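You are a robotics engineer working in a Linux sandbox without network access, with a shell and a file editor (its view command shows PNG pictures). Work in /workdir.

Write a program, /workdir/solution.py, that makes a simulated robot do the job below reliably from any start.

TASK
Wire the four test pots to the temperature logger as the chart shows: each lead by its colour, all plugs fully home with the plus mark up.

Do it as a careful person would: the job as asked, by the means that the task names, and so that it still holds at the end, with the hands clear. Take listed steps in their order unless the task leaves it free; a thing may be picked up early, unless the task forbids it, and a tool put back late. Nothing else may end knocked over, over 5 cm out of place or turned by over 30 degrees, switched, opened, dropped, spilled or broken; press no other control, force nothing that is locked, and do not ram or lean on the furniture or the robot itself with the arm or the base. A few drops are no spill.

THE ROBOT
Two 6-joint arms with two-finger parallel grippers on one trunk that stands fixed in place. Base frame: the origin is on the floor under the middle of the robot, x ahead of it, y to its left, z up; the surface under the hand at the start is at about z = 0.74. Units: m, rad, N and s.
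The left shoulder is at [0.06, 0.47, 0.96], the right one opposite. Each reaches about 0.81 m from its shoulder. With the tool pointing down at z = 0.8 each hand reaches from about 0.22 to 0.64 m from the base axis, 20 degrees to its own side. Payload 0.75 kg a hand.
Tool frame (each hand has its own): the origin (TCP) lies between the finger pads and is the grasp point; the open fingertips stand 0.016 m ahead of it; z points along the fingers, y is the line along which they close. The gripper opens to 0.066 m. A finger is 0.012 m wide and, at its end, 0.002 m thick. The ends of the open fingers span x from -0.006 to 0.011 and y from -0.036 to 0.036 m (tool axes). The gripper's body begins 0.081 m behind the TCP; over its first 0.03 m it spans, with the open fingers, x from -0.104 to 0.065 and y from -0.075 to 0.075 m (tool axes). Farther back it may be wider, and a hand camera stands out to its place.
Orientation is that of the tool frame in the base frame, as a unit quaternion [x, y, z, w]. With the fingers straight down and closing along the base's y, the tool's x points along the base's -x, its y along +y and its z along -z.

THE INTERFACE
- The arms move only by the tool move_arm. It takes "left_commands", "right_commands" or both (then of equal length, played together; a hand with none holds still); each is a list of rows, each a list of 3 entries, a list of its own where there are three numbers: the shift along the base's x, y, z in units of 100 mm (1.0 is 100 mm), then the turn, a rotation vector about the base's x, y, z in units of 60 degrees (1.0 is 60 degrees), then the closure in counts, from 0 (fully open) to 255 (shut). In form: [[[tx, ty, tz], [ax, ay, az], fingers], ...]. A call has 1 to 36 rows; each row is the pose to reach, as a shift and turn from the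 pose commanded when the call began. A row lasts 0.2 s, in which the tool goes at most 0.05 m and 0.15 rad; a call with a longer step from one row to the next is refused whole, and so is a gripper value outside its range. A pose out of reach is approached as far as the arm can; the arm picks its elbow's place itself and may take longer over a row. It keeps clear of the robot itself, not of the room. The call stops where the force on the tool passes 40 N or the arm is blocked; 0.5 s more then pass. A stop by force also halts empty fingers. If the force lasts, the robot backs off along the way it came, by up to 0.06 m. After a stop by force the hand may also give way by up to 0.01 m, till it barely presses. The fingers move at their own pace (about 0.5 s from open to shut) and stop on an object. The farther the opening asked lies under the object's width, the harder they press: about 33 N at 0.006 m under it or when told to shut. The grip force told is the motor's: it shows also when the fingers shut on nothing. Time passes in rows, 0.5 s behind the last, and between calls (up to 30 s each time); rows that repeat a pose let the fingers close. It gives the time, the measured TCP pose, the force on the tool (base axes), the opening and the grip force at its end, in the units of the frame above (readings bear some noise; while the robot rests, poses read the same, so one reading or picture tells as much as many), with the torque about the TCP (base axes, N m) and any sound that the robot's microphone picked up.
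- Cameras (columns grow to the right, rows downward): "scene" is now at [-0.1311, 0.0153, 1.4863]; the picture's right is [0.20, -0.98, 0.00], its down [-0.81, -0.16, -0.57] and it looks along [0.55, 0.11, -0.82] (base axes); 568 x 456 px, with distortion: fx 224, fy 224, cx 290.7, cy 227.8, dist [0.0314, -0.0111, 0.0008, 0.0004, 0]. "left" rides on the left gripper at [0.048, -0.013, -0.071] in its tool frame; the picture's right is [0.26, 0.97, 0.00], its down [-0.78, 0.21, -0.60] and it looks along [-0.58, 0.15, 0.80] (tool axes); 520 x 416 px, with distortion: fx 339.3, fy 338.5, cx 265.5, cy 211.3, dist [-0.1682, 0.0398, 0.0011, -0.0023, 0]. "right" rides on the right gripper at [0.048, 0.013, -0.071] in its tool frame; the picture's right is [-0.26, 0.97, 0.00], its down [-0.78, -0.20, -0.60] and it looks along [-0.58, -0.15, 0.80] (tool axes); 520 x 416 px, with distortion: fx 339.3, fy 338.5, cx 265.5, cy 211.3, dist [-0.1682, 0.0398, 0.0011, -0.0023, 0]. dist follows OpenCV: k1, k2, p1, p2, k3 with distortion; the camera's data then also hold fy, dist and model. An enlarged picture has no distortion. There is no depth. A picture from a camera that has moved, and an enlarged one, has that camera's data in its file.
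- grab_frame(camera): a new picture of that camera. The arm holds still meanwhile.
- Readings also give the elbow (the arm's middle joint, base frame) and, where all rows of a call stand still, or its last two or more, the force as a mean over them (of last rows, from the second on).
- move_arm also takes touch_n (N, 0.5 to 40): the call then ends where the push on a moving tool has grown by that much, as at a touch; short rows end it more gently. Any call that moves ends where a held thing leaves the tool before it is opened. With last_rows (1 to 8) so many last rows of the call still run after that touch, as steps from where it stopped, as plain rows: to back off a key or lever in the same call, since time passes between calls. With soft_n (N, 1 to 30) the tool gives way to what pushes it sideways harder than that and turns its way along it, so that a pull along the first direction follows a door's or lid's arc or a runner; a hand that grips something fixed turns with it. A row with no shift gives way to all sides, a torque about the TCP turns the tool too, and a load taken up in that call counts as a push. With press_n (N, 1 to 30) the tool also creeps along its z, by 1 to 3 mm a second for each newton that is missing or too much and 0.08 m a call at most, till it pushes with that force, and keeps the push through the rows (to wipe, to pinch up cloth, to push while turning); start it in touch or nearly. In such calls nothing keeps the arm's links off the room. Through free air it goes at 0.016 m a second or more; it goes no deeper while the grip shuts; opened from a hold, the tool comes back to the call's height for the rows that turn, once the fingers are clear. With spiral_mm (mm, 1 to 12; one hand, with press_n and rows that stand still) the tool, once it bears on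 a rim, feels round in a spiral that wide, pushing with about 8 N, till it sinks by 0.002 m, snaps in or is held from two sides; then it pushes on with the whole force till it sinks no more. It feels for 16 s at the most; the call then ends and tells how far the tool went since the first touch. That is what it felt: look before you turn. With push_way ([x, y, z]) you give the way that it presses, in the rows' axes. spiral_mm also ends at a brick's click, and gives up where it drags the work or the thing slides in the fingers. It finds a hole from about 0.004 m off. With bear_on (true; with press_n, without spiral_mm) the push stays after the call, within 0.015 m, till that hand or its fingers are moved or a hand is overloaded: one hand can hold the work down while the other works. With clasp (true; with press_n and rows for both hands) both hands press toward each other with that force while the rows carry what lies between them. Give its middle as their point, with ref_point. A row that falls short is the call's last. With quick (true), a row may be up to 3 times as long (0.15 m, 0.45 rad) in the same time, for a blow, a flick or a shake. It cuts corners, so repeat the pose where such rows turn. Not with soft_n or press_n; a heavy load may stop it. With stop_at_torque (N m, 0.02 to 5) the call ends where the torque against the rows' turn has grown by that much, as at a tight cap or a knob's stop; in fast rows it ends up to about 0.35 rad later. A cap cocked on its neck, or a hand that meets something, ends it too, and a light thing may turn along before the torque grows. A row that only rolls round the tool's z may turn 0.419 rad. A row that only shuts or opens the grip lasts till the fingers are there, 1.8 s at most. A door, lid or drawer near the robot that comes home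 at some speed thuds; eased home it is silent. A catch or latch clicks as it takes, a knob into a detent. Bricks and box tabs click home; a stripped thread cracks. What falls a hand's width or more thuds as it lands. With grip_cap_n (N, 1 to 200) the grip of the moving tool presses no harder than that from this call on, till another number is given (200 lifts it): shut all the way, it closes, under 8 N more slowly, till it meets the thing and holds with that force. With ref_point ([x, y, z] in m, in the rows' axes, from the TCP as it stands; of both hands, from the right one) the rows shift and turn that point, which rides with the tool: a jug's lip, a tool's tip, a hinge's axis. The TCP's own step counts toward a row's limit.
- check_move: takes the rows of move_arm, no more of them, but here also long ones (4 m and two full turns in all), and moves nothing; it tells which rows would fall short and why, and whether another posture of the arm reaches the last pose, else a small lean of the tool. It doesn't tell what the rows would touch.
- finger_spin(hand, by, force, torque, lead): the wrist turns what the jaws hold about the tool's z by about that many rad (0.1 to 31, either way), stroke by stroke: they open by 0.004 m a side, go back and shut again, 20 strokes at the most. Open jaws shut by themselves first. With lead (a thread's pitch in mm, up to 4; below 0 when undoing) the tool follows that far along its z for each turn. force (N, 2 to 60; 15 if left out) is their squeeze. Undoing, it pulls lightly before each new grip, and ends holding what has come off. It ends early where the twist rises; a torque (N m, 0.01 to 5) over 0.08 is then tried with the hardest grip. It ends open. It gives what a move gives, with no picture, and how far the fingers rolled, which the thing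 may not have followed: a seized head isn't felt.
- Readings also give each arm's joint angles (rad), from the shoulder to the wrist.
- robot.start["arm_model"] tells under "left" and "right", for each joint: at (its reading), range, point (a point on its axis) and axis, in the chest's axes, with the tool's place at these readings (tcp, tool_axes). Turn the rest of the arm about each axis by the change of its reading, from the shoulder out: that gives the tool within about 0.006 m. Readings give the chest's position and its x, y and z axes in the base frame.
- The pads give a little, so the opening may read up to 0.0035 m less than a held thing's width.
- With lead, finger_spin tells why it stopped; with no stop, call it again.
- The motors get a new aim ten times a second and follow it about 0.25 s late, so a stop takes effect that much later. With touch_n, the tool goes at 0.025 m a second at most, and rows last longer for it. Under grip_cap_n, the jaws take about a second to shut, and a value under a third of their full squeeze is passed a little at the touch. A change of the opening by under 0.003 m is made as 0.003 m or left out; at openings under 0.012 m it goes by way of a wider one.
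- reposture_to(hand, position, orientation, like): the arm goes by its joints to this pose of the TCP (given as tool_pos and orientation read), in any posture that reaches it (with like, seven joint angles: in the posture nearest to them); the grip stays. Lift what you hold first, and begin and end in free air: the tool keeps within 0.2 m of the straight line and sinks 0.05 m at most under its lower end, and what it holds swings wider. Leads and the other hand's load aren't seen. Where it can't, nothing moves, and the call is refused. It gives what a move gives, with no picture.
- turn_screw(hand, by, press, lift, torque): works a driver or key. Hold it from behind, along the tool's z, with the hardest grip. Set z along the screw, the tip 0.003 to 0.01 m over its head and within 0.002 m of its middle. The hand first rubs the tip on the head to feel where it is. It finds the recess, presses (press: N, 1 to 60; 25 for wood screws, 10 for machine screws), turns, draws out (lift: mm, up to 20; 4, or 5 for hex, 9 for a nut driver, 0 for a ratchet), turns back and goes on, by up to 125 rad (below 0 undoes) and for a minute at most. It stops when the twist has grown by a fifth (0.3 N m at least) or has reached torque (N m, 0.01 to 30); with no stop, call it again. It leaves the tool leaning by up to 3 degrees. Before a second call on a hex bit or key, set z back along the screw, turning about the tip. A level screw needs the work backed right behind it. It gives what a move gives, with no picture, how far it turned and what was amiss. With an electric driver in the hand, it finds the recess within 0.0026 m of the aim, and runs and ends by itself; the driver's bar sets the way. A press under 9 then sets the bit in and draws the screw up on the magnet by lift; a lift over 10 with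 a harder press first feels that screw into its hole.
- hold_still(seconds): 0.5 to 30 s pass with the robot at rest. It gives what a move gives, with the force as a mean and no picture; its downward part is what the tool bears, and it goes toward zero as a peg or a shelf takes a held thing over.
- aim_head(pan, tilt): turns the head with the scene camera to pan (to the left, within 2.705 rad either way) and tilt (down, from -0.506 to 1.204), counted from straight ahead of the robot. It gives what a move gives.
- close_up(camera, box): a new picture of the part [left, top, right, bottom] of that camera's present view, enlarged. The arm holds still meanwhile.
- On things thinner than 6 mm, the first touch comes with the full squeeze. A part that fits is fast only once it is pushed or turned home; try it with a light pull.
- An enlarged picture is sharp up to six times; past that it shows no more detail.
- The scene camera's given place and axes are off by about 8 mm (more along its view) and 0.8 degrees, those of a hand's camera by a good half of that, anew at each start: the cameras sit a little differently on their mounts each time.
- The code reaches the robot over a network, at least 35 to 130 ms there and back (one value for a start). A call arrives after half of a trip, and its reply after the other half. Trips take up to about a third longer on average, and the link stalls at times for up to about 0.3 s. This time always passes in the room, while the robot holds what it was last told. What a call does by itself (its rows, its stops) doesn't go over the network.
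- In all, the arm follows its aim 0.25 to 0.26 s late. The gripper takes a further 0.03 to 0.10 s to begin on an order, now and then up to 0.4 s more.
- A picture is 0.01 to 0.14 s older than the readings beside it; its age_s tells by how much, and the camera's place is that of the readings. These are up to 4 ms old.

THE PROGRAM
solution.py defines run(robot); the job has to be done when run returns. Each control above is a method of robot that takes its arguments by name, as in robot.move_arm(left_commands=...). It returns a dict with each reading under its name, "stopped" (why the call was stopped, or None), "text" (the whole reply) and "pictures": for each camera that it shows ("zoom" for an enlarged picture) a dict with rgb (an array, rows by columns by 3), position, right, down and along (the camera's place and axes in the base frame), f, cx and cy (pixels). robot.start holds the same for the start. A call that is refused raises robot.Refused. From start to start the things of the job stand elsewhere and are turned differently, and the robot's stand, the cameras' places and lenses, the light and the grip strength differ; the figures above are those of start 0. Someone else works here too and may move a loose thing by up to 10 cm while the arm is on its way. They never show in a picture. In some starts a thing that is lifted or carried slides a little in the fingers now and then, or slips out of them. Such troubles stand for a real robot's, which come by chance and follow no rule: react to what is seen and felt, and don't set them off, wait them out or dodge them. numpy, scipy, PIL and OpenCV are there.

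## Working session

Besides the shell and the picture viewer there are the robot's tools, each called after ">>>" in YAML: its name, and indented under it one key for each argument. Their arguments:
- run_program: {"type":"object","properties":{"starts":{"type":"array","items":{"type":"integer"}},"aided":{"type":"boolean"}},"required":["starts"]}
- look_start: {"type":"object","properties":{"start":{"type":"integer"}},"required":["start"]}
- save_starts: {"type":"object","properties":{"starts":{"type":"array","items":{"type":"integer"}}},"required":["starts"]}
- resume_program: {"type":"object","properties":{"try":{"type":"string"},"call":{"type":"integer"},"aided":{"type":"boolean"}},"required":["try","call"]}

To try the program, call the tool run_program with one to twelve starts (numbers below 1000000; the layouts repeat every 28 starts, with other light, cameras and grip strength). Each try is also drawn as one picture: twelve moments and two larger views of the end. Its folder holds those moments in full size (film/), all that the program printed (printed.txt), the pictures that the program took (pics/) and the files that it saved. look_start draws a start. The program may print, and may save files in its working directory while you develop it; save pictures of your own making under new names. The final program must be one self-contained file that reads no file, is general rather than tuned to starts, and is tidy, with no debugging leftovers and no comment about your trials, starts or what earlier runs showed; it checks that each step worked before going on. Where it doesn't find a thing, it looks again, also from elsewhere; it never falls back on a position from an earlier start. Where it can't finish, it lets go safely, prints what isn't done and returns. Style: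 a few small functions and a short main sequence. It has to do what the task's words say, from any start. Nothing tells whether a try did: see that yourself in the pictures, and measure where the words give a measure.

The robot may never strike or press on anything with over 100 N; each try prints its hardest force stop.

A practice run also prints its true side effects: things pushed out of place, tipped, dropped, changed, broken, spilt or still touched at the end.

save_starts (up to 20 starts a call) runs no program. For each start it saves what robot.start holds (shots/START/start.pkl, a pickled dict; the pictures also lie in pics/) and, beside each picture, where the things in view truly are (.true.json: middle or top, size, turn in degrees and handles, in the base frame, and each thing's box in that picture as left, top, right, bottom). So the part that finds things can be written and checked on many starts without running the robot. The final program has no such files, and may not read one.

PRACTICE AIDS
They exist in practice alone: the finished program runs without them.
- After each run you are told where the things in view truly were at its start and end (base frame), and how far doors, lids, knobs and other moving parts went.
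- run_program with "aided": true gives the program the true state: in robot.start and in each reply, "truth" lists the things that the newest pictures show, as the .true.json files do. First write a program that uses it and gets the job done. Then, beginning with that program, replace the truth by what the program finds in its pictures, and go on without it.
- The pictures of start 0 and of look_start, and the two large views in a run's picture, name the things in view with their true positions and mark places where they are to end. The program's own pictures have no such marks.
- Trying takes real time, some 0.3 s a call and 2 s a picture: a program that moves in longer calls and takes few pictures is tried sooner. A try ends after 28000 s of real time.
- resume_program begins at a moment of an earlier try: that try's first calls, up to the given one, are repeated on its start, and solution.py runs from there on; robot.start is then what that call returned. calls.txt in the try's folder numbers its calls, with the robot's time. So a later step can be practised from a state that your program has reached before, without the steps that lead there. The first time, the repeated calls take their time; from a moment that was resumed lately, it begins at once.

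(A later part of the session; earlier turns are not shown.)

```bash
cd /workdir && wc -l core.py && sed -n 1,420p core.py
```

```text
1036 core.py
"""Wires the four test pots to the temperature logger as the chart shows.

Plug and socket frames: x is the way of insertion, y left, z up; the origin lies
between the pins (holes) on the mating face, so both frames coincide when a plug is home.
"""
import contextlib
import itertools

import cv2
import numpy as np
from numpy.linalg import inv, norm
from scipy import ndimage
from scipy.optimize import least_squares

MM = 0.001
DEG = np.pi / 180
TABLE = 0.74
GRID = 2 * MM

# Plugs: body size, marks on the top face; per colour its hue, hue range and least saturation.
BODY = np.array([34.3, 25.2, 12.7]) * MM
PIN, TAIL = 14.5 * MM, 48 * MM
PLUS, MINUS = np.array([[-8.7, -5.25, 6.35], [-8.5, 5.95, 6.35]]) * MM
COLOURS = {"orange": (22, 12, 0.45), "yellow": (49, 12, 0.40),
           "green": (131, 35, 0.20), "purple": (275, 28, 0.18)}

# Leads: length, the widest span of their plugs, and the headings along the loop that they make at rest.
LEAD, SPAN = 0.45, 0.385
HALF_LOOP = np.array([-14, -54, -60, -30, 10, 40, 76, 89, 89]) * DEG
LOOP = np.r_[HALF_LOOP, np.pi - HALF_LOOP[::-1]]

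# Sockets: place along the row, and printed marks as (y, z, area, dark) in mm.
SOCKET_HEIGHT = 40 * MM
ROW = {"pot 1": 0.310, "pot 2": 0.195, "CH 1": 0.075, "CH 2": 0.025,
       "CH 3": -0.025, "CH 4": -0.075, "pot 3": -0.195, "pot 4": -0.310}
HOLES = [(5.5, 0, 28, 1), (-5.5, 0, 21, 1)]
CHANNEL_MARKS = HOLES + [(-9.55, -14.9, 34, 0), (14.0, 21.75, 57, 0), (1.05, 21.8, 68, 0)]
POT_MARKS = HOLES + [(-10.55, -13.45, 34, 1), (17.95, -27.3, 27, 1), (9.55, -27.7, 32, 1),
                     (0.35, -28.0, 31, 1), (-8.3, -28.05, 35, 1), (-16.05, -28.0, 27, 1)]

# Hand (tool frame): the fingertip's lowest corner, one finger's wedge, the edges of the body.
FINGERTIP = np.array([0.0105, 0, 0.016])
FINGER = np.array([(x, y, 0.016) for x in (-0.006, 0.011) for y in (0.0008, 0.003)]
                  + [(x, y, -0.02) for x in (-0.009, 0.017) for y in (0.0016, 0.015)])
HAND = np.array(list(itertools.product((-0.104, -0.05, 0, 0.065), (-0.075, 0, 0.075), (-0.081, -0.111))))
FULL_GAP, NARROW_GAP = 0.066, 0.035
TILTS = np.array([2, 8, 13, 18, 22, 26, 30, 33, 36, 39, 42]) * DEG

# Arm: lengths of upper arm, forearm and hand; per joint half the dead band of its friction (rad) and its stiffness.
PLATFORM = 0.165
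UPPER_ARM, FOREARM, WRIST = 0.306, 0.300, 0.200
PLAY = np.array([3, 18, 6, 3.5, 3.5, 3.5]) * 1e-3
STIFFNESS = np.array([120, 280, 340, 60, 180, 60])

# Head: pan and tilt from which the bench is looked at.
GAZES = [(0.05, 0.75), (0.2, 0.85), (-0.1, 0.65)]


class Setback(Exception):
    """A step did not work out; it may be tried again."""


def first_to_work(step, choices):
    """Tries a step with one choice after the other until it works out."""
    for choice in choices[:-1]:
        try:
            return step(choice)
        except Setback as setback:
            print(f"trying again: {setback}")
    return step(choices[-1])


# ---------------------------------------------------------------- geometry

def frame(shift=(0, 0, 0), turn=(0, 0, 0)):
    pose = np.eye(4)
    pose[:3, :3] = cv2.Rodrigues(np.array(turn, float))[0]
    pose[:3, 3] = shift
    return pose


def apply(pose, points):
    return np.asarray(points, float) @ pose[:3, :3].T + pose[:3, 3]


def offset(start, end):
    """Shift and turn (base axes) that lead from one pose to another."""
    turn = end[:3, :3] @ start[:3, :3].T
    axis = np.array([turn[2, 1] - turn[1, 2], turn[0, 2] - turn[2, 0], turn[1, 0] - turn[0, 1]]) / 2
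    angle = np.arctan2(norm(axis), (np.trace(turn) - 1) / 2)
    return np.r_[end[:3, 3] - start[:3, 3], axis * angle / max(norm(axis), 1e-12)]


def yaw(pose):
    return np.arctan2(pose[1, 0], pose[0, 0])


def raised(pose, height):
    return frame((0, 0, height)) @ pose


def from_axes(x, y, z, origin):
    pose = frame(origin)
    u, _, v = np.linalg.svd(np.column_stack([x, y, z]))
    pose[:3, :3] = u @ v
    return pose


def refine(guess, misfit, doubt, start=None):
    """The pose near `guess` with the least misfit; `doubt` is the guess's error in mm and degrees."""
    unit = np.repeat(doubt, 6 // len(doubt)) * np.repeat([MM, DEG], 3)

    def pose(step):
        return guess @ frame(*np.split(step * unit, 2))

    def residuals(step):
        errors = misfit(pose(step))
        return np.r_[np.sign(errors) * np.sqrt(4 * np.log1p(errors ** 2 / 4)), step]

    first = np.zeros(6) if start is None else offset(np.eye(4), inv(guess) @ start) / unit
    return pose(least_squares(lambda shifted: residuals(shifted - 1), first + 1, max_nfev=30, ftol=1e-4).x - 1)


# ---------------------------------------------------------------- pictures

class View:
    """A picture with its camera's lens and pose."""

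    def __init__(self, picture, pose=None):
        self.rgb = np.ascontiguousarray(picture["rgb"], np.uint8)
        self.focal = np.array([picture["f"], picture.get("fy", picture["f"])])
        self.centre = np.array([picture["cx"], picture["cy"]])
        self.dist = np.array(picture.get("dist", np.zeros(5)), float)
        self.clear = np.ones(self.rgb.shape[:2], np.uint8)
        self.pose = from_axes(*(picture[key] for key in ("right", "down", "along", "position"))) if pose is None else pose

    def project(self, points):
        local = apply(inv(self.pose), points)
        depth = np.maximum(local[..., 2], MM)
        x, y = np.clip(local[..., 0] / depth, -1.5, 1.5), np.clip(local[..., 1] / depth, -1.5, 1.5)
        k1, k2, p1, p2, k3 = self.dist
        r = x * x + y * y
        gain = 1 + r * (k1 + r * (k2 + r * k3))
        bent = [x * gain + 2 * p1 * x * y + p2 * (r + 2 * x * x),
                y * gain + 2 * p2 * x * y + p1 * (r + 2 * y * y)]
        return np.stack(bent, -1) * self.focal + self.centre

    def at_height(self, point, height):
        """Slides a point along its line of sight to this height."""
        ray = point - self.pose[:3, 3]
        return point + ray * (height - point[2]) / ray[2]

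    def sample(self, points, picture=None):
        """What the picture shows at a grid of points; zero outside it."""
        pixels = self.project(points).astype(np.float32)
        return cv2.remap(self.rgb if picture is None else picture, pixels[..., 0], pixels[..., 1], cv2.INTER_LINEAR)

    def cover(self, corners):
        """Notes that a convex thing in the foreground hides a part of the picture."""
        cv2.fillConvexPoly(self.clear, cv2.convexHull(np.round(self.project(corners)).astype(np.int32)), 0)


class Camera:
    def __init__(self, robot, name):
        self.robot, self.name = robot, name
        self.lens = robot.start["pictures"][name]

    def look(self):
        self.lens = self.robot.grab_frame(camera=self.name)["pictures"][self.name]
        return View(self.lens)

    def zoom(self, point, times, pose=None):
        """An enlarged picture around a point; `pose` is the camera's, if it has moved."""
        whole = View(self.lens, pose)
        size = np.array(whole.rgb.shape[1::-1])
        corner = np.clip(whole.project(point) - size / times / 2, 0, size - size / times)
        box = [int(v) for v in np.r_[corner, corner + size / times]]
        return View(self.robot.close_up(camera=self.name, box=box)["pictures"]["zoom"])


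def face_grid(pose, ys, zs, step):
    """Points on a pose's y-z plane, laid out as one sees it from the front (ranges in mm)."""
    y, z = np.meshgrid(np.arange(ys[1], ys[0], -step), np.arange(zs[1], zs[0], -step))
    return apply(pose, np.stack([0 * y, y, z], -1) * MM)


def disc(size):
    return cv2.getStructuringElement(cv2.MORPH_ELLIPSE, (int(size) | 1,) * 2)


def blobs(mask):
    """Label picture, then centre (column, row), area and size of each connected patch."""
    _, labels, stats, centres = cv2.connectedComponentsWithStats(mask.astype(np.uint8))
    return labels, centres[1:], stats[1:, 4], stats[1:, 2:4]


def hsv_of(rgb):
    return cv2.cvtColor(cv2.GaussianBlur(rgb.astype(np.float32) / 255, (0, 0), 0.8), cv2.COLOR_RGB2HSV)


def tinted(hsv, hue, spread, saturation):
    return (abs(hsv[..., 0] - hue) < spread) & (hsv[..., 1] > saturation) & (hsv[..., 2] > 0.15)


# ---------------------------------------------------------------- sockets

def marks_of(socket):
    """The marks on the face that bears this socket, its own holes first."""
    if socket.startswith("pot"):
        return np.array(POT_MARKS)
    channels = sorted((ROW[name] - ROW[socket] for name in ROW if name.startswith("CH")), key=abs)
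    return np.vstack([np.array(CHANNEL_MARKS) + [y / MM, 0, 0, 0] for y in channels])


def marks_seen(view, face, width, height, step=0.25):
    """Small dark and bright patches on a face, as rows of (y, z, area, dark) in mm."""
    grid = face_grid(face, (-width, width), (-height, height), step)
    red = cv2.GaussianBlur(view.sample(grid)[..., 0].astype(np.float32), (0, 0), 1)
    hidden = view.sample(grid, view.clear) == 0
    wide, narrow = (np.ones((int(size / step) | 1,) * 2, np.uint8) for size in (10, 6))
    ground, ink = cv2.morphologyEx(red, cv2.MORPH_OPEN, narrow), cv2.dilate(red, narrow)
    masks = [(2 * red > ground + ink) & (ink > 1.5 * ground), red < 0.66 * cv2.morphologyEx(red, cv2.MORPH_CLOSE, wide)]
    found = []
    for dark, mask in enumerate(masks):
        _, centres, areas, sizes = blobs(mask | hidden)
        found += [(*([width, height] - centre * step), area * step ** 2, dark)
                  for centre, area, size in zip(centres, areas, sizes)
                  if area * step ** 2 > 8 and size.max() * step < 16 and size.max() < 1.9 * size.min()]
    return np.array(found).reshape(-1, 4)


def match(model, seen, reach):
    """Pairs of model marks and seen marks of the same kind and size within `reach` mm."""
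    apart = norm(model[:, None, :2] - seen[None, :, :2], axis=2)
    alike = (model[:, None, 3] == seen[None, :, 3]) & (abs(np.log(seen[None, :, 2] / model[:, None, 2])) < 0.45)
    apart = np.where(alike, apart, np.inf)
    good = apart.min(1, initial=np.inf) < reach
    return np.flatnonzero(good), apart[good].argmin(1) if good.any() else []


def spot_holes(view, guess, model, reach):
    """Moves the guess onto the pair of holes around which most marks fit."""
    seen = marks_seen(view, guess, reach + abs(model[:, 0]).max() + 15, reach + 40)
    options = []
    for left, right in itertools.permutations(seen[seen[:, 3] == 1], 2):
        span, middle = left[:2] - right[:2], (left[:2] + right[:2]) / 2
        if 9 < span[0] < 13.5 and abs(span[1]) < 1.6 and left[2] > right[2] and norm(middle) < reach:
            turn = np.array([[span[0], span[1]], [-span[1], span[0]]]) / 11
            placed = np.c_[model[:, :2] @ turn + middle, model[:, 2] * np.linalg.det(turn), model[:, 3]]
            fits = match(placed, seen, 2.5 + 0.06 * norm(model[:, :2], axis=1))[0]
            if 0 in fits and 1 in fits:
                options.append((2 * norm(middle) / reach - len(fits), middle, span))
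    if not options:
        raise Setback("the socket's holes are not in view")
    _, middle, span = min(options, key=lambda option: option[0])
    pose = guess @ frame((0, *middle * MM), (np.arctan2(span[1], span[0]), 0, 0))
    pose[:3, 3] += (pose[:3, 3] - view.pose[:3, 3]) * (11 / norm(span) - 1)
    return pose


def find_socket(view, guess, socket, reach, doubt):
    """The socket's pose, and how many marks bear it out."""
    model = marks_of(socket)
    pose = spot_holes(view, guess, model, reach)
    pixel = view.focal[0] * MM / norm(pose[:3, 3] - view.pose[:3, 3])
    for slack in (0.06, 0.02, 0):
        seen = marks_seen(view, pose, abs(model[:, 0]).max() + 20, 45)
        known, found = match(model, seen, 1.0 + slack * (30 + norm(model[:, :2], axis=1)))
        if len(known) < 2:
            raise Setback("the socket's marks don't fit")
        points = np.c_[np.zeros(len(known)), model[known, :2]] * MM
        pixels = view.project(apply(pose, np.c_[np.zeros(len(known)), seen[found, :2]] * MM))
        noise = np.hypot(0.2, 0.06 * pixel)
        pose = refine(guess, lambda p: (view.project(apply(p, points)) - pixels).ravel() / noise, doubt, pose)
    return pose, len(known)


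def fit_holes(view, guess, doubt):
    """The socket's pose from as much of its holes' rims as the pins leave in view."""
    holes = np.array(HOLES)

    def misfit(pose, points):
        eye, points = apply(inv(pose), view.pose[:3, 3]), apply(inv(pose), points)
        on_face = (eye + (points - eye) * eye[0] / (eye[0] - points[:, :1]))[:, 1:] / MM
        return (norm(on_face[:, None] - holes[:, :2], axis=2) - np.sqrt(holes[:, 2] / np.pi)).min(1)

    grid = face_grid(guess, (-12, 12), (-6.5, 6.5), 0.2)
    red = cv2.GaussianBlur(view.sample(grid)[..., 0].astype(np.float32), (0, 0), 1.2)
    clear = ndimage.binary_erosion(view.sample(grid, view.clear), iterations=2)
    dark = ndimage.binary_fill_holes(red < 0.66 * np.percentile(red * clear, 85))
    rims, pose = grid[dark & ~ndimage.binary_erosion(dark) & clear], guess
    for reach in (3, 1.5, 0.6):
        rim = rims[abs(misfit(pose, rims)) < reach]
        if len(rim) < 35:
            raise Setback("the socket's holes are hidden")
        pose = refine(guess, lambda p: misfit(p, rim) / reach, doubt, pose)
    return pose


# ---------------------------------------------------------------- plugs

def rounded_body(radius=1.9 * MM):
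    ways = np.array([way for way in itertools.product((0, 0.5, 1), repeat=3) if max(way) == 1])
    corner = BODY / 2 - radius + radius * ways / norm(ways, axis=1)[:, None]
    return np.vstack([corner * signs for signs in itertools.product((1, -1), repeat=3)]) - [BODY[0] / 2, 0, 0]


SHELL = rounded_body()
MIDDLE = np.array([-BODY[0] / 2, 0, 0])


def outline(corners):
    """The corners of the convex outline around some pixels, and the outward normal of each side."""
    hull = corners[cv2.convexHull(corners.astype(np.float32), returnPoints=False)[:, 0]]
    sides = np.roll(hull, -1, 0) - hull
    return hull, np.c_[sides[:, 1], -sides[:, 0]] / np.maximum(norm(sides, axis=1), 1e-9)[:, None]


def edges_near(chroma, corners, reach, count=120):
    """The pixels near an outline at which the colour falls off most steeply, where it clearly does."""
    hull, normals = outline(corners)
    ring = np.vstack([hull, hull[:1]])
    along = np.r_[0, np.cumsum(norm(np.diff(ring, axis=0), axis=1))]
    stations = (np.arange(count) + 0.5) / count * along[-1]
    points = np.stack([np.interp(stations, along, values) for values in ring.T], -1)
    rays = points[:, None] + np.arange(-reach, reach, 0.25)[:, None] * normals[np.searchsorted(along, stations) - 1, None]
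    fall = -ndimage.gaussian_filter1d(ndimage.map_coordinates(chroma, rays.T[::-1], order=1, mode="nearest"), 3, 0, 1)
    steepest = fall.argmax(0)
    clear = (fall.max(0) > 0.012 * np.percentile(chroma, 99.5)) & (steepest > 0) & (steepest < len(fall) - 1)
    return rays[np.arange(count), steepest][clear]


def plus_near(view, plug):
    """The pixel in the middle of the plus mark, as a list of one, or of none if there is no such mark."""
    x, y = np.mgrid[-5.5:5.6:0.25, -5.5:5.6:0.25]
    grid = apply(plug, PLUS + np.stack([x, y, 0 * x], -1) * MM)
    shade = cv2.GaussianBlur(view.sample(grid).max(2).astype(np.float32), (0, 0), 1)
    labels, _, areas, sizes = blobs(shade < 0.8 * cv2.morphologyEx(shade, cv2.MORPH_CLOSE, disc(18)))
    marks = np.flatnonzero((areas > 150) & (areas < 640) & (sizes.min(1) > 16))
    return np.array([view.project(grid[labels == 1 + mark].mean(0)) for mark in marks[:1]]).reshape(-1, 2)


def table_grid(xs, ys, step):
    """Points at the height of a lying plug's middle; rows run along x, columns along y."""
    x, y = np.meshgrid(np.arange(*xs, step), np.arange(*ys, step), indexing="ij")
    return np.stack([x, y, np.full_like(x, TABLE + BODY[2] / 2)], -1)


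def spot_plugs(rgb, grid, colour):
    """Rough poses of the plugs of one colour on a map of the table, the clearest first."""
    hsv = hsv_of(rgb)
    tint = tinted(hsv, *COLOURS[colour]).astype(np.float32)
    dark = ((hsv[..., 2] < 0.45 * np.percentile(hsv[..., 2], 75)) * (1 - tint)).astype(np.float32)
    step = norm(grid[0, 1] - grid[0, 0]) / MM
    u, v = np.mgrid[-int(30 / step):int(30 / step) + 1, -int(30 / step):int(30 / step) + 1] * step
    headings, scores = np.arange(0, 360, 10) * DEG, []
    for heading in headings:
        x, y = u * np.cos(heading) + v * np.sin(heading), abs(v * np.cos(heading) - u * np.sin(heading))
        body, boot = (abs(x) < 18) & (y < 12.5), (abs(x + 24) < 4) & (y < 3)
        rim = (abs(x) < 25) & (y < 19) & ~body
        scores.append(cv2.filter2D(tint, -1, body / body.sum() - 0.5 * rim / rim.sum())
                      + cv2.filter2D(dark, -1, 0.3 * boot / boot.sum()))
    best, found = np.max(scores, 0), []
    while best.max() > 0.6:
        at = np.unravel_index(best.argmax(), best.shape)
        heading = headings[np.argmax([score[at] for score in scores])]
        found.append(frame(grid[at], (0, 0, heading)) @ frame(-MIDDLE))
        best[norm(grid - grid[at], axis=2) < 0.023] = 0
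    return found


def fit_plug(view, guess, colour, doubt):
    """The plug's pose from its outline and its plus mark, and whether that mark is seen."""
    pixel = view.focal[0] * MM / norm(apply(guess, MIDDLE) - view.pose[:3, 3])
    chroma = cv2.GaussianBlur(view.rgb @ np.cos((COLOURS[colour][0] - np.array([0, 120, 240])) * DEG), (0, 0), 0.8)
    noise, pose = np.hypot(0.5, 0.08 * pixel), guess
    for reach in (6, 4, 2, 1, 0.6):
        edge = edges_near(chroma, view.project(apply(pose, SHELL)), reach * pixel + 2)
        if len(edge) < 55:
            raise Setback(f"the {colour} plug's outline is unclear")
        plus = plus_near(view, pose)[:reach < 4]

        def misfit(pose):
            hull, normals = outline(view.project(apply(pose, SHELL)))
            outside = (edge @ normals.T - (hull * normals).sum(1)).max(1)
            return np.r_[outside / 2, (plus - view.project(apply(pose, PLUS))).ravel()] / (reach * noise)

        pose = refine(guess, misfit, doubt, pose)
    return pose, len(plus) > 0


# ---------------------------------------------------------------- arms

def grasp(tilt, height=MM):
    """The tool's pose in the frame of a plug that it holds by the sides, leaning forward, the tips at this height."""
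    return frame((-0.0205, 0, height - BODY[2] / 2), (0, np.pi - tilt, 0)) @ frame(-FINGERTIP)


class Arm:
    """One arm and its camera. `aim` is the commanded posture; `error` is by how much the joints are off their readings."""

    def __init__(self, robot, side):
        self.robot, self.side = robot, side
        model = robot.start["arm_model"][side]
        chest = from_axes(*robot.start["chest axes"], robot.start["chest position"])
        self.zero, self.range, points, axes = (np.delete(model[key], 2, 0) for key in ("at", "range", "point", "axis"))
        self.points, self.axes = apply(chest, points), axes @ chest[:3, :3].T
        self.tool = chest @ from_axes(*model["tool_axes"], model["tcp"])
        self.error = np.zeros(6)
        self.take(robot.start)
        self.aim, self.grip, self.shift, self.held = self.joints, 0, np.eye(4), None
        self.camera = Camera(robot, side)
        self.mount = self.given_mount = inv(self.pose) @ View(self.camera.lens).pose

    def take(self, reply):
        *axis, w = reply[self.side + "_orientation"]
        turn = np.array(axis) * 2 * np.arctan2(norm(axis), w) / max(norm(axis), 1e-9)
        self.locate(frame(reply[self.side + "_tool_pos"], turn), np.delete(reply[self.side + "_joint angles"], 2))
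        self.gap = reply[self.side + "_finger_gap"]
        self.force = np.array(reply[self.side + "_force"])
```

```bash
cd /workdir && sed -n 420,800p core.py
```

```text
        self.force = np.array(reply[self.side + "_force"])
        self.stopped, self.heard = reply["stopped"], reply.get("heard") or ""

    def locate(self, pose, joints):
        """Works out the true posture and pose from the ones that are read."""
        self.joints = self.solve(pose, joints) + self.error
        self.pose = self.forward(self.joints)[0]

    def forward(self, joints):
        """The tool's pose at these joint angles, and its Jacobian."""
        link, axes, points = np.eye(4), [], []
        for axis, point, angle in zip(self.axes, self.points, joints - self.zero):
            axes.append(link[:3, :3] @ axis)
            points.append(apply(link, point))
            turn = frame(turn=axis * angle)
            link = link @ frame(point - apply(turn, point)) @ turn
        pose = link @ self.tool
        return pose, np.vstack([np.cross(axes, pose[:3, 3] - np.array(points)).T, np.transpose(axes)])

    def solve(self, target, joints, count=6):
        """Joint angles for a pose; with count 3, for its position alone and with the wrist as it is."""
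        joints = joints.copy()
        for _ in range(40):
            pose, jacobian = self.forward(joints)
            error, jacobian = offset(pose, target)[:count], jacobian[:count, :count]
            step = np.linalg.solve(jacobian.T @ jacobian + 1e-4 * np.eye(count), jacobian.T @ error)
            joints[:count] += step / max(1, abs(step).max() / 0.4)
            joints[2] = max(joints[2], 0.3)
            if norm(error) < 2e-5:
                break
        return joints

    def posture(self, target, near=None):
        """Joint angles for a pose, with the wrist bent the way that keeps the forearm nearly unrolled."""
        near = self.joints if near is None else near
        joints = self.solve(target, near)
        options = [joints, np.r_[joints[:3], joints[3] + np.pi, -joints[4], joints[5] + np.pi]]
        for option in options:
            option[3:] = (option[3:] + np.pi) % (2 * np.pi) - np.pi
        return min(options, key=lambda q: abs(q[3]) + 0.3 * abs(q - near).sum() + 9 * (abs(q[5]) > 2.9))

    def strain(self, pose):
        """How awkward a pose is: by a stretched elbow, a straight wrist, or the hand's nearness to the robot's platform."""
        wrist = apply(pose, (0, 0, -WRIST)) - self.points[1]
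        reach, room = norm(wrist), apply(pose, HAND)[:, 0].min() - PLATFORM
        if reach > 0.597 or room < 0:
            return np.inf
        along = (reach ** 2 + UPPER_ARM ** 2 - FOREARM ** 2) / (2 * reach)
        up = np.cross(wrist, np.cross((0, 0, 1), wrist))
        elbow = wrist * along / reach + up / norm(up) * np.sqrt(UPPER_ARM ** 2 - along ** 2)
        bend = norm(np.cross((wrist - elbow) / FOREARM, pose[:3, 2]))
        return (max(reach - 0.54, 0) / 0.02) ** 2 + (max(0.3 - bend, 0) / 0.1) ** 2 + (max(0.035 - room, 0) / 0.012) ** 2

    def send(self, aims):
        """Commands a series of postures, in rows that are short enough."""
        path = [self.aim]
        for aim in aims:
            step = offset(self.forward(path[-1])[0], self.forward(aim)[0])
            count = int(max(norm(step[:3]) / 0.04, norm(step[3:]) / 0.12)) + 1
            path += list(np.linspace(path[-1], aim, count + 1)[1:])
        for at in range(0, len(path) - 1, 36):
            start, *poses = (self.forward(aim - self.error)[0] for aim in path[at:at + 37])
            steps = [offset(start, pose) for pose in poses]
            rows = [[list(step[:3] * 10), list(step[3:] / (60 * DEG)), self.grip] for step in steps]
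            self.take(self.robot.move_arm(**{self.side + "_commands": rows}))
            self.aim = self.joints if self.stopped else path[at + len(rows)]
            if self.stopped:
                raise Setback(f"the {self.side} arm {self.stopped}")

    def move(self, *targets, pace=0.02, free=True):
        """Goes straight through the poses, each joint commanded ahead by its dead band."""
        begin, here, aims = self.joints, self.joints, [self.aim]
        for target in targets:
            first, last = here, self.posture(target, here)
            start = self.forward(first)[0]
            way = offset(start, self.forward(last)[0])
            count = int(max(norm(way[:3]) / pace, norm(way[3:]) / 0.08, abs(last - first).max() / 0.15)) + 1
            for share in np.r_[1:count, count - 0.4, count - 0.1, count] / count:
                joints = self.solve(frame(start[:3, 3] + share * way[:3]), first + share * (last - first), 3)
                moving = abs(joints - here) > 0.3e-3
                aims.append(np.where(moving, joints + np.sign(joints - here) * PLAY, aims[-1] + joints - here))
                here = joints
        self.send(aims[1:])
        if free:
            lead = aims[-1] - here
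            slid = (self.joints - begin) * np.sign(lead) > 2e-3 if len(aims) < 8 else abs(lead) > 0.9 * PLAY
            self.aim = np.where(slid, self.joints + lead, self.aim)

    def glide(self, aim):
        """Eases the command over to another posture."""
        count = int(abs(aim - self.aim).max() / 0.025) + 2
        self.send([self.aim + (aim - self.aim) * share / count for share in range(1, count + 1)])

    def push(self, plug, force):
        """Bears on the held plug along its pins, at a pose, with this force beyond the joints' friction."""
        joints = self.solve(plug @ inv(self.held), self.joints)
        pose, jacobian = self.forward(joints)
        way = plug[:3, 0] * np.sign(force)
        torques = jacobian.T @ np.r_[way, np.cross(plug[:3, 3] - pose[:3, 3], way)] * abs(force)
        turning = np.linalg.lstsq(jacobian, np.r_[way, 0, 0, 0], rcond=1e-3)[0]
        self.glide(joints + np.clip(turning / 0.3, -1, 1) * PLAY + torques / STIFFNESS)

    def open_to(self, gap):
        self.grip = int(round(255 * (1 - gap / FULL_GAP)))
        self.send([self.aim])

    def zoom(self, point, times):
        view = self.camera.zoom(point, times, self.pose @ self.mount)
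        self.locate(view.pose @ inv(self.given_mount), self.joints - self.error)
        view.pose = self.pose @ self.mount
        for side in (1, -1):
            view.cover(apply(self.pose, (FINGER + [0, self.gap / 2, 0]) * [1, side, 1]))
        return view

    def level(self, seen, true):
        """Learns the joints' errors, which mostly cancel at the tool's tip, from a thing whose true axes are known."""
        in_tool = inv(self.pose) @ seen
        spread = inv(self.forward(self.posture(self.over(0.35, 0.28, 0.8)))[1]) * np.repeat([3.5 * MM, 2.3 * DEG], 3)
        for _ in range(2):
            step = spread @ np.linalg.pinv(self.forward(self.joints)[1][3:] @ spread) @ offset(self.pose @ in_tool, true)[3:]
            self.error, self.joints, self.aim = self.error + step, self.joints + step, self.aim + step
            self.pose = self.forward(self.joints)[0]
        return self.pose @ in_tool

    def over(self, x, y, z):
        """The pose that points straight down at a place on this arm's own side."""
        return frame((x, y * np.sign(self.points[1, 1]), z), (0, np.pi, 0))

    def park(self):
        """Goes out of the head camera's way, high beside the bench."""
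        self.move(self.over(0.30, 0.54, 1.0), pace=0.03)

    def calibrate(self):
        """Finds where the hand camera truly sits, from the corners of the open fingertips."""
        views = [View(self.camera.lens), self.camera.look()]
        x, y = np.meshgrid(np.arange(-25, 28, 0.1), np.arange(12, 62, 0.1), indexing="ij")
        sums, pulls = np.zeros((3, 3)), np.zeros(3)
        for side in (1, -1):
            grid = np.stack([x * MM, side * y * MM, np.full_like(x, FINGERTIP[2])], -1)
            shade = np.max([view.sample(apply(view.pose @ inv(self.mount), grid)).max(2) for view in views], 0)
            finger, ground = np.percentile(shade, [10, 80])
            dark = cv2.morphologyEx((shade < 0.6 * finger + 0.4 * ground).astype(np.uint8), cv2.MORPH_OPEN, disc(5))
            labels, _, areas, _ = blobs(dark)
            corner = np.argmax(np.where(labels == 1 + areas.argmax(), 0.83 * x - 0.56 * y, -np.inf))
            ray = grid.reshape(-1, 3)[corner] - self.mount[:3, 3]
            across = np.eye(3) - np.outer(ray, ray) / (ray @ ray)
            sums, pulls = sums + across, pulls + across @ (FINGERTIP + [0, side * FULL_GAP / 2, 0])
        self.mount = frame(np.linalg.solve(sums, pulls) - self.mount[:3, 3]) @ self.mount


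# ---------------------------------------------------------------- the bench

def blue_row(view):
    """Roughly where the logger's front is: the place at which the blue of logger and pots fits best."""
    x, y = np.meshgrid(np.arange(0.3, 0.8, 0.005), np.arange(-0.35, 0.35, 0.005))
    places = np.stack([x, y, np.full_like(x, TABLE)], -1)

    def blue(*spots):
        rgb = np.array([view.sample(places + spot) for spot in itertools.product(*spots)]) / view.rgb.mean((0, 1))
        return np.clip((rgb[..., 2] - rgb[..., 0]) / (rgb.sum(-1) + 1e-3), 0, 0.06).mean(0)

    logger = np.linspace(-0.1, 0.1, 11)
    pots = [ROW[name] + side for name in ROW if name.startswith("pot") for side in (-0.03, 0, 0.03)]
    score = (blue([0], logger, [0.005, 0.015, 0.05, 0.09]) + blue([0.01, 0.07], logger, [0.098])
             + blue([0.04], pots, [0.07, 0.08]) - blue([-0.012, -0.03], logger, [0])
             - blue([0], [-0.125, 0.125], [0.01, 0.03, 0.05]))
    return frame(places.reshape(-1, 3)[score.argmax()] + [0, 0, SOCKET_HEIGHT])


def find_row(eye):
    """The pose of the row of sockets, in the middle of the logger's front."""
    guess = blue_row(View(eye.lens))
    view = eye.zoom(guess[:3, 3], 6)
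    pose, count = find_socket(view, guess @ frame((0, ROW["CH 2"], 0)), "CH 2", 45, (40, 3))
    if count < 14:
        raise Setback("the logger's front is not in view")
    left, right = (view.at_height(apply(pose, (0, y - ROW["CH 2"], 0)), TABLE + SOCKET_HEIGHT) for y in (0.1, -0.1))
    return frame((left + right) / 2, (0, 0, np.arctan2(right[0] - left[0], left[1] - right[1])))


def flat_chart(view):
    """The colours of the chart's leads from top to bottom, and the chart seen squarely, with 60 pixels to a line."""
    hsv, bars = hsv_of(view.rgb), {}
    for colour, tint in COLOURS.items():
        labels, _, _, sizes = blobs(tinted(hsv, *tint))
        if sizes[:, 0].max(initial=0) < 80:
            raise Setback(f"the chart's {colour} lead is not in view")
        rows, columns = np.nonzero(labels == 1 + sizes[:, 0].argmax())
        ends = np.array([columns.min(), columns.max()])
        bars[colour] = np.c_[ends, np.polyval(np.polyfit(columns, rows, 1), ends)]
    colours = sorted(bars, key=lambda colour: bars[colour][0, 1])
    square = np.array([(x, 37.0 + 60 * line) for line in range(4) for x in (120, 370)])
    warp = cv2.findHomography(np.vstack([bars[colour] for colour in colours]), square)[0]
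    return colours, cv2.warpPerspective(view.rgb[..., 0], warp, (490, 240))


def pair_off(prints, labels):
    """For each piece of print the name of the label that shows the same."""
    def likeness(names):
        return sum(cv2.matchTemplate(labels[name], piece, cv2.TM_CCOEFF_NORMED).max() for name, piece in zip(names, prints))

    second, best = sorted(itertools.permutations(labels), key=likeness)[-2:]
    if likeness(best) - likeness(second) < 0.12:
        raise Setback("the chart is hard to read")
    return best


def read_chart(eye, row):
    """For each colour the pot and the channel that the chart joins with it."""
    colours, chart = flat_chart(eye.zoom(apply(row, (0.26, 0, 0.12)), 3.2))
    around, z = np.meshgrid(np.arange(1, -1, -0.0155), np.arange(90, 35, -0.7))
    wall = np.stack([75 - 45 * np.cos(around), 45 * np.sin(around), z], -1) * MM
    number = face_grid(np.eye(4), (-28, -4), (10, 34), 0.44)
    pots, channels = {}, {}
    for middle in (0.25, 0, -0.25):
        view = eye.zoom(apply(row, (0.05, middle, 0.03)), 5)
        for name in (name for name in ROW if abs(ROW[name] - middle) < 0.1):
            labels, points = (pots, wall) if middle else (channels, number)
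            labels[name] = view.sample(apply(row, points + [0, ROW[name], 0]))[..., 0]
    lines = np.split(chart, 4)
    return dict(zip(colours, zip(pair_off([line[14:46, 12:110] for line in lines], pots),
                                 pair_off([line[12:48, 440:468] for line in lines], channels))))


class Bench:
    """The sockets and the chart, and the table as the head camera last showed it."""

    def __init__(self, robot, gaze):
        self.eye, self.gaze = Camera(robot, "scene"), None
        self.turn_head(gaze)
        self.row = find_row(self.eye)
        self.chart = read_chart(self.eye, self.row)
        self.sockets = {name: self.row @ frame((0, y, 0)) for name, y in ROW.items()}
        self.grid = table_grid((0.18, self.row[0, 3] + 0.06), (-0.6, 0.7), GRID)

    def turn_head(self, gaze):
        if gaze != self.gaze:
            self.eye.robot.aim_head(pan=gaze[0], tilt=gaze[1])
            self.eye.look()
            self.gaze = gaze

    def survey(self, gaze):
        """Maps the table, and for each colour how far each place is from anything of that colour."""
        self.turn_head(gaze)
        self.tiles = [self.eye.zoom((self.row[0, 3] - 0.13, y, TABLE), 3.8) for y in (0.42, 0.05, -0.32)]
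        self.map = np.max([tile.sample(self.grid) for tile in self.tiles], 0)
        x, y, _ = np.moveaxis(apply(inv(self.row), self.grid), 2, 0)
        self.map[(self.map.max(2) == 0) | (x > -0.006) & (abs(y) < 0.35)] = np.median(self.map, (0, 1))
        self.room = {colour: ndimage.distance_transform_edt(~tinted(hsv_of(self.map), hue, spread, 0.8 * least), GRID)
                     for colour, (hue, spread, least) in COLOURS.items()}

    def tile(self, pose):
        return min(self.tiles, key=lambda view: norm(view.project(pose[:3, 3]) / view.rgb.shape[1::-1] - 0.5))

    def loose(self, colour, count):
        """The plugs of this colour that lie on the table, from left to right."""
        return sorted(spot_plugs(self.map, self.grid, colour)[:count], key=lambda plug: -plug[1, 3])

    def holds(self, name, colour, depth):
        """Whether a plug of this colour is at the socket, with its middle at about this depth."""
        x, y = np.meshgrid(np.arange(-14, 15), np.arange(-9, 10))
        top = apply(self.sockets[name], np.stack([x * MM + depth, y * MM, np.full(x.shape, BODY[2] / 2)], -1))
        return tinted(hsv_of(self.tile(self.sockets[name]).sample(top)), *COLOURS[colour]).mean() > 0.8

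    def clashes(self, tool):
        """Whether the hand's body would meet logger or pots."""
        x, y, z = apply(inv(self.row) @ tool, HAND).T
        return ((abs(y) < 0.38) & ((x > -0.005) & (z < 0.07) | (x > 0.025) & (abs(y) > 0.13) & (z < 0.118))).any()

    def clearance(self, plug, colours, xs=(-0.04, -0.03, -0.02, -0.01, 0, 0.01)):
        """How near plugs and leads of these colours come to the axis of a plug that lies there."""
        cells = (apply(plug, [(x, 0, 0) for x in xs]) - self.grid[0, 0])[:, :2].T / GRID
        return min(ndimage.map_coordinates(self.room[colour], cells, order=0, mode="nearest").min() for colour in colours)


# ---------------------------------------------------------------- handling

def get_bearings(arm, bench, back):
    """Looks at the whole logger with the hand camera, to relate this arm to the head camera."""
    side = np.sign(arm.points[1, 1])
    stand = bench.row @ frame((-back, 0.035 * side, 0.10), (0, 0, -15 * DEG * side))
    arm.move(stand @ frame(turn=(0, 135 * DEG, 0)), pace=0.03)
    socket = bench.sockets["CH 2"]
    seen, count = find_socket(arm.zoom(socket[:3, 3], 1), socket, "CH 2", 80, (20, 4))
    if count < 13:
        raise Setback(f"the {arm.side} hand camera doesn't show the logger")
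    arm.shift = arm.level(seen, socket) @ inv(socket)


def sight_plug(arm, guess, colour):
    """The pose of a plug that lies under the hand."""
    x, y, _ = middle = apply(guess, MIDDLE)
    view = arm.zoom(middle, 1.4)
    grid = table_grid((x - 0.06, x + 0.06), (y - 0.06, y + 0.06), 1.5 * MM) + [0, 0, middle[2] - TABLE - BODY[2] / 2]
    near = [plug for plug in spot_plugs(view.sample(grid), grid, colour)
            if norm(apply(plug, MIDDLE) - middle) < 0.025 and plug[:3, 0] @ guess[:3, 0] > 0.85]
    if not near:
        raise Setback(f"the {colour} plug is not where it was")
    seen, plus = fit_plug(view, min(near, key=lambda plug: norm(plug - guess)), colour, (8, 8, 5, 2, 2, 6))
    if not plus:
        raise Setback(f"the {colour} plug doesn't show its plus mark")
    return frame(apply(seen, MIDDLE), (0, 0, yaw(seen))) @ frame(-MIDDLE)


def sight_held(arm, colour):
    """Finds how the plug sits in the fingers; gives the picture that shows it."""
    view = arm.zoom(apply(arm.pose @ arm.held, (0.004, 0, 0.004)), 1.6)
    plug, plus = fit_plug(view, arm.pose @ arm.held, colour, (3, 1, 2, 1, 5, 1))
    if not plus:
        raise Setback(f"the {colour} plug sits badly in the fingers")
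    arm.held = inv(arm.pose) @ plug
    view.cover(apply(plug, np.vstack([SHELL, [(PIN, y, 2.5 * MM) for y in (-0.008, 0.008)]])))
    return view


def pick(arm, plug, colour, hold):
    """Takes a plug by its sides."""
    arm.move(raised(plug, 0.055) @ hold, pace=0.03)
    for height in (0.03, 0.015):
        plug = sight_plug(arm, plug, colour)
        arm.move(raised(plug, height) @ hold)
    arm.open_to(NARROW_GAP)
    plug = sight_plug(arm, plug, colour)
    arm.move(raised(plug, 0.008) @ hold, plug @ hold, free=False)
    arm.open_to(0)
    if abs(arm.gap - BODY[1] + MM) > 1.5 * MM:
        raise Setback(f"the fingers did not close on the {colour} plug's sides")
    arm.held = inv(arm.pose) @ plug
    sight_held(arm, colour)


def carry(arm, goal, row):
    """Brings the held plug to a pose, low over the table and behind the plugs that are already in."""
    start = arm.pose @ arm.held
    start = row @ frame((min(0, -0.075 - (inv(row) @ start)[0, 3]), 0, 0)) @ inv(row) @ start
    lift, over = (raised(pose, row[2, 3] + 0.018 - pose[2, 3]) for pose in (start, goal))
    first = raised(start, min(0.018, lift[2, 3] - start[2, 3]))
    arm.move(*(pose @ inv(arm.held) for pose in (first, lift, over, goal)))


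def put_down(arm, spot, row):
    carry(arm, raised(spot, 0.015), row)
    arm.move(spot @ inv(arm.held), pace=0.005, free=False)


def sight_socket(arm, colour, name, guess):
    """The pose of the socket that lies ahead of the held plug."""
    seen, _ = find_socket(sight_held(arm, colour), guess, name, 22 if name.startswith("CH") else 35, (8, 2.5))
    return arm.level(seen, guess)


def line_up(arm, colour, socket, stands):
    """Steers the pins into the holes, looking again at each distance; gives the socket's pose."""
    for stand in stands:
        arm.move(socket @ frame((-stand, 0, 0)) @ inv(arm.held), pace=0.005)
        view = sight_held(arm, colour)
        with contextlib.suppress(Setback):
            socket = fit_holes(view, socket, (2, 0.1))
    arm.move(*(socket @ frame((-stand, 0, 0)) @ inv(arm.held) for stand in (0.016, 0.008)), pace=0.002, free=False)
    return socket


def depth(arm, socket):
    return (inv(socket) @ arm.pose @ arm.held)[0, 3]


def press_home(arm, socket):
    """Pushes straight on, harder and harder; tells whether the plug snapped in."""
    force = 0
    for _ in range(16):
        if depth(arm, socket) < -0.0117 or arm.stopped:
            break
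        force = min(force + np.clip((36 - norm(arm.force)) / 2, -2, 3.5), 27)
        with contextlib.suppress(Setback):
            arm.push(socket @ frame((depth(arm, socket) + MM, 0, 0)), force)
        if "snap" in arm.heard:
            return True
    return False


def draw_out(arm, socket):
```

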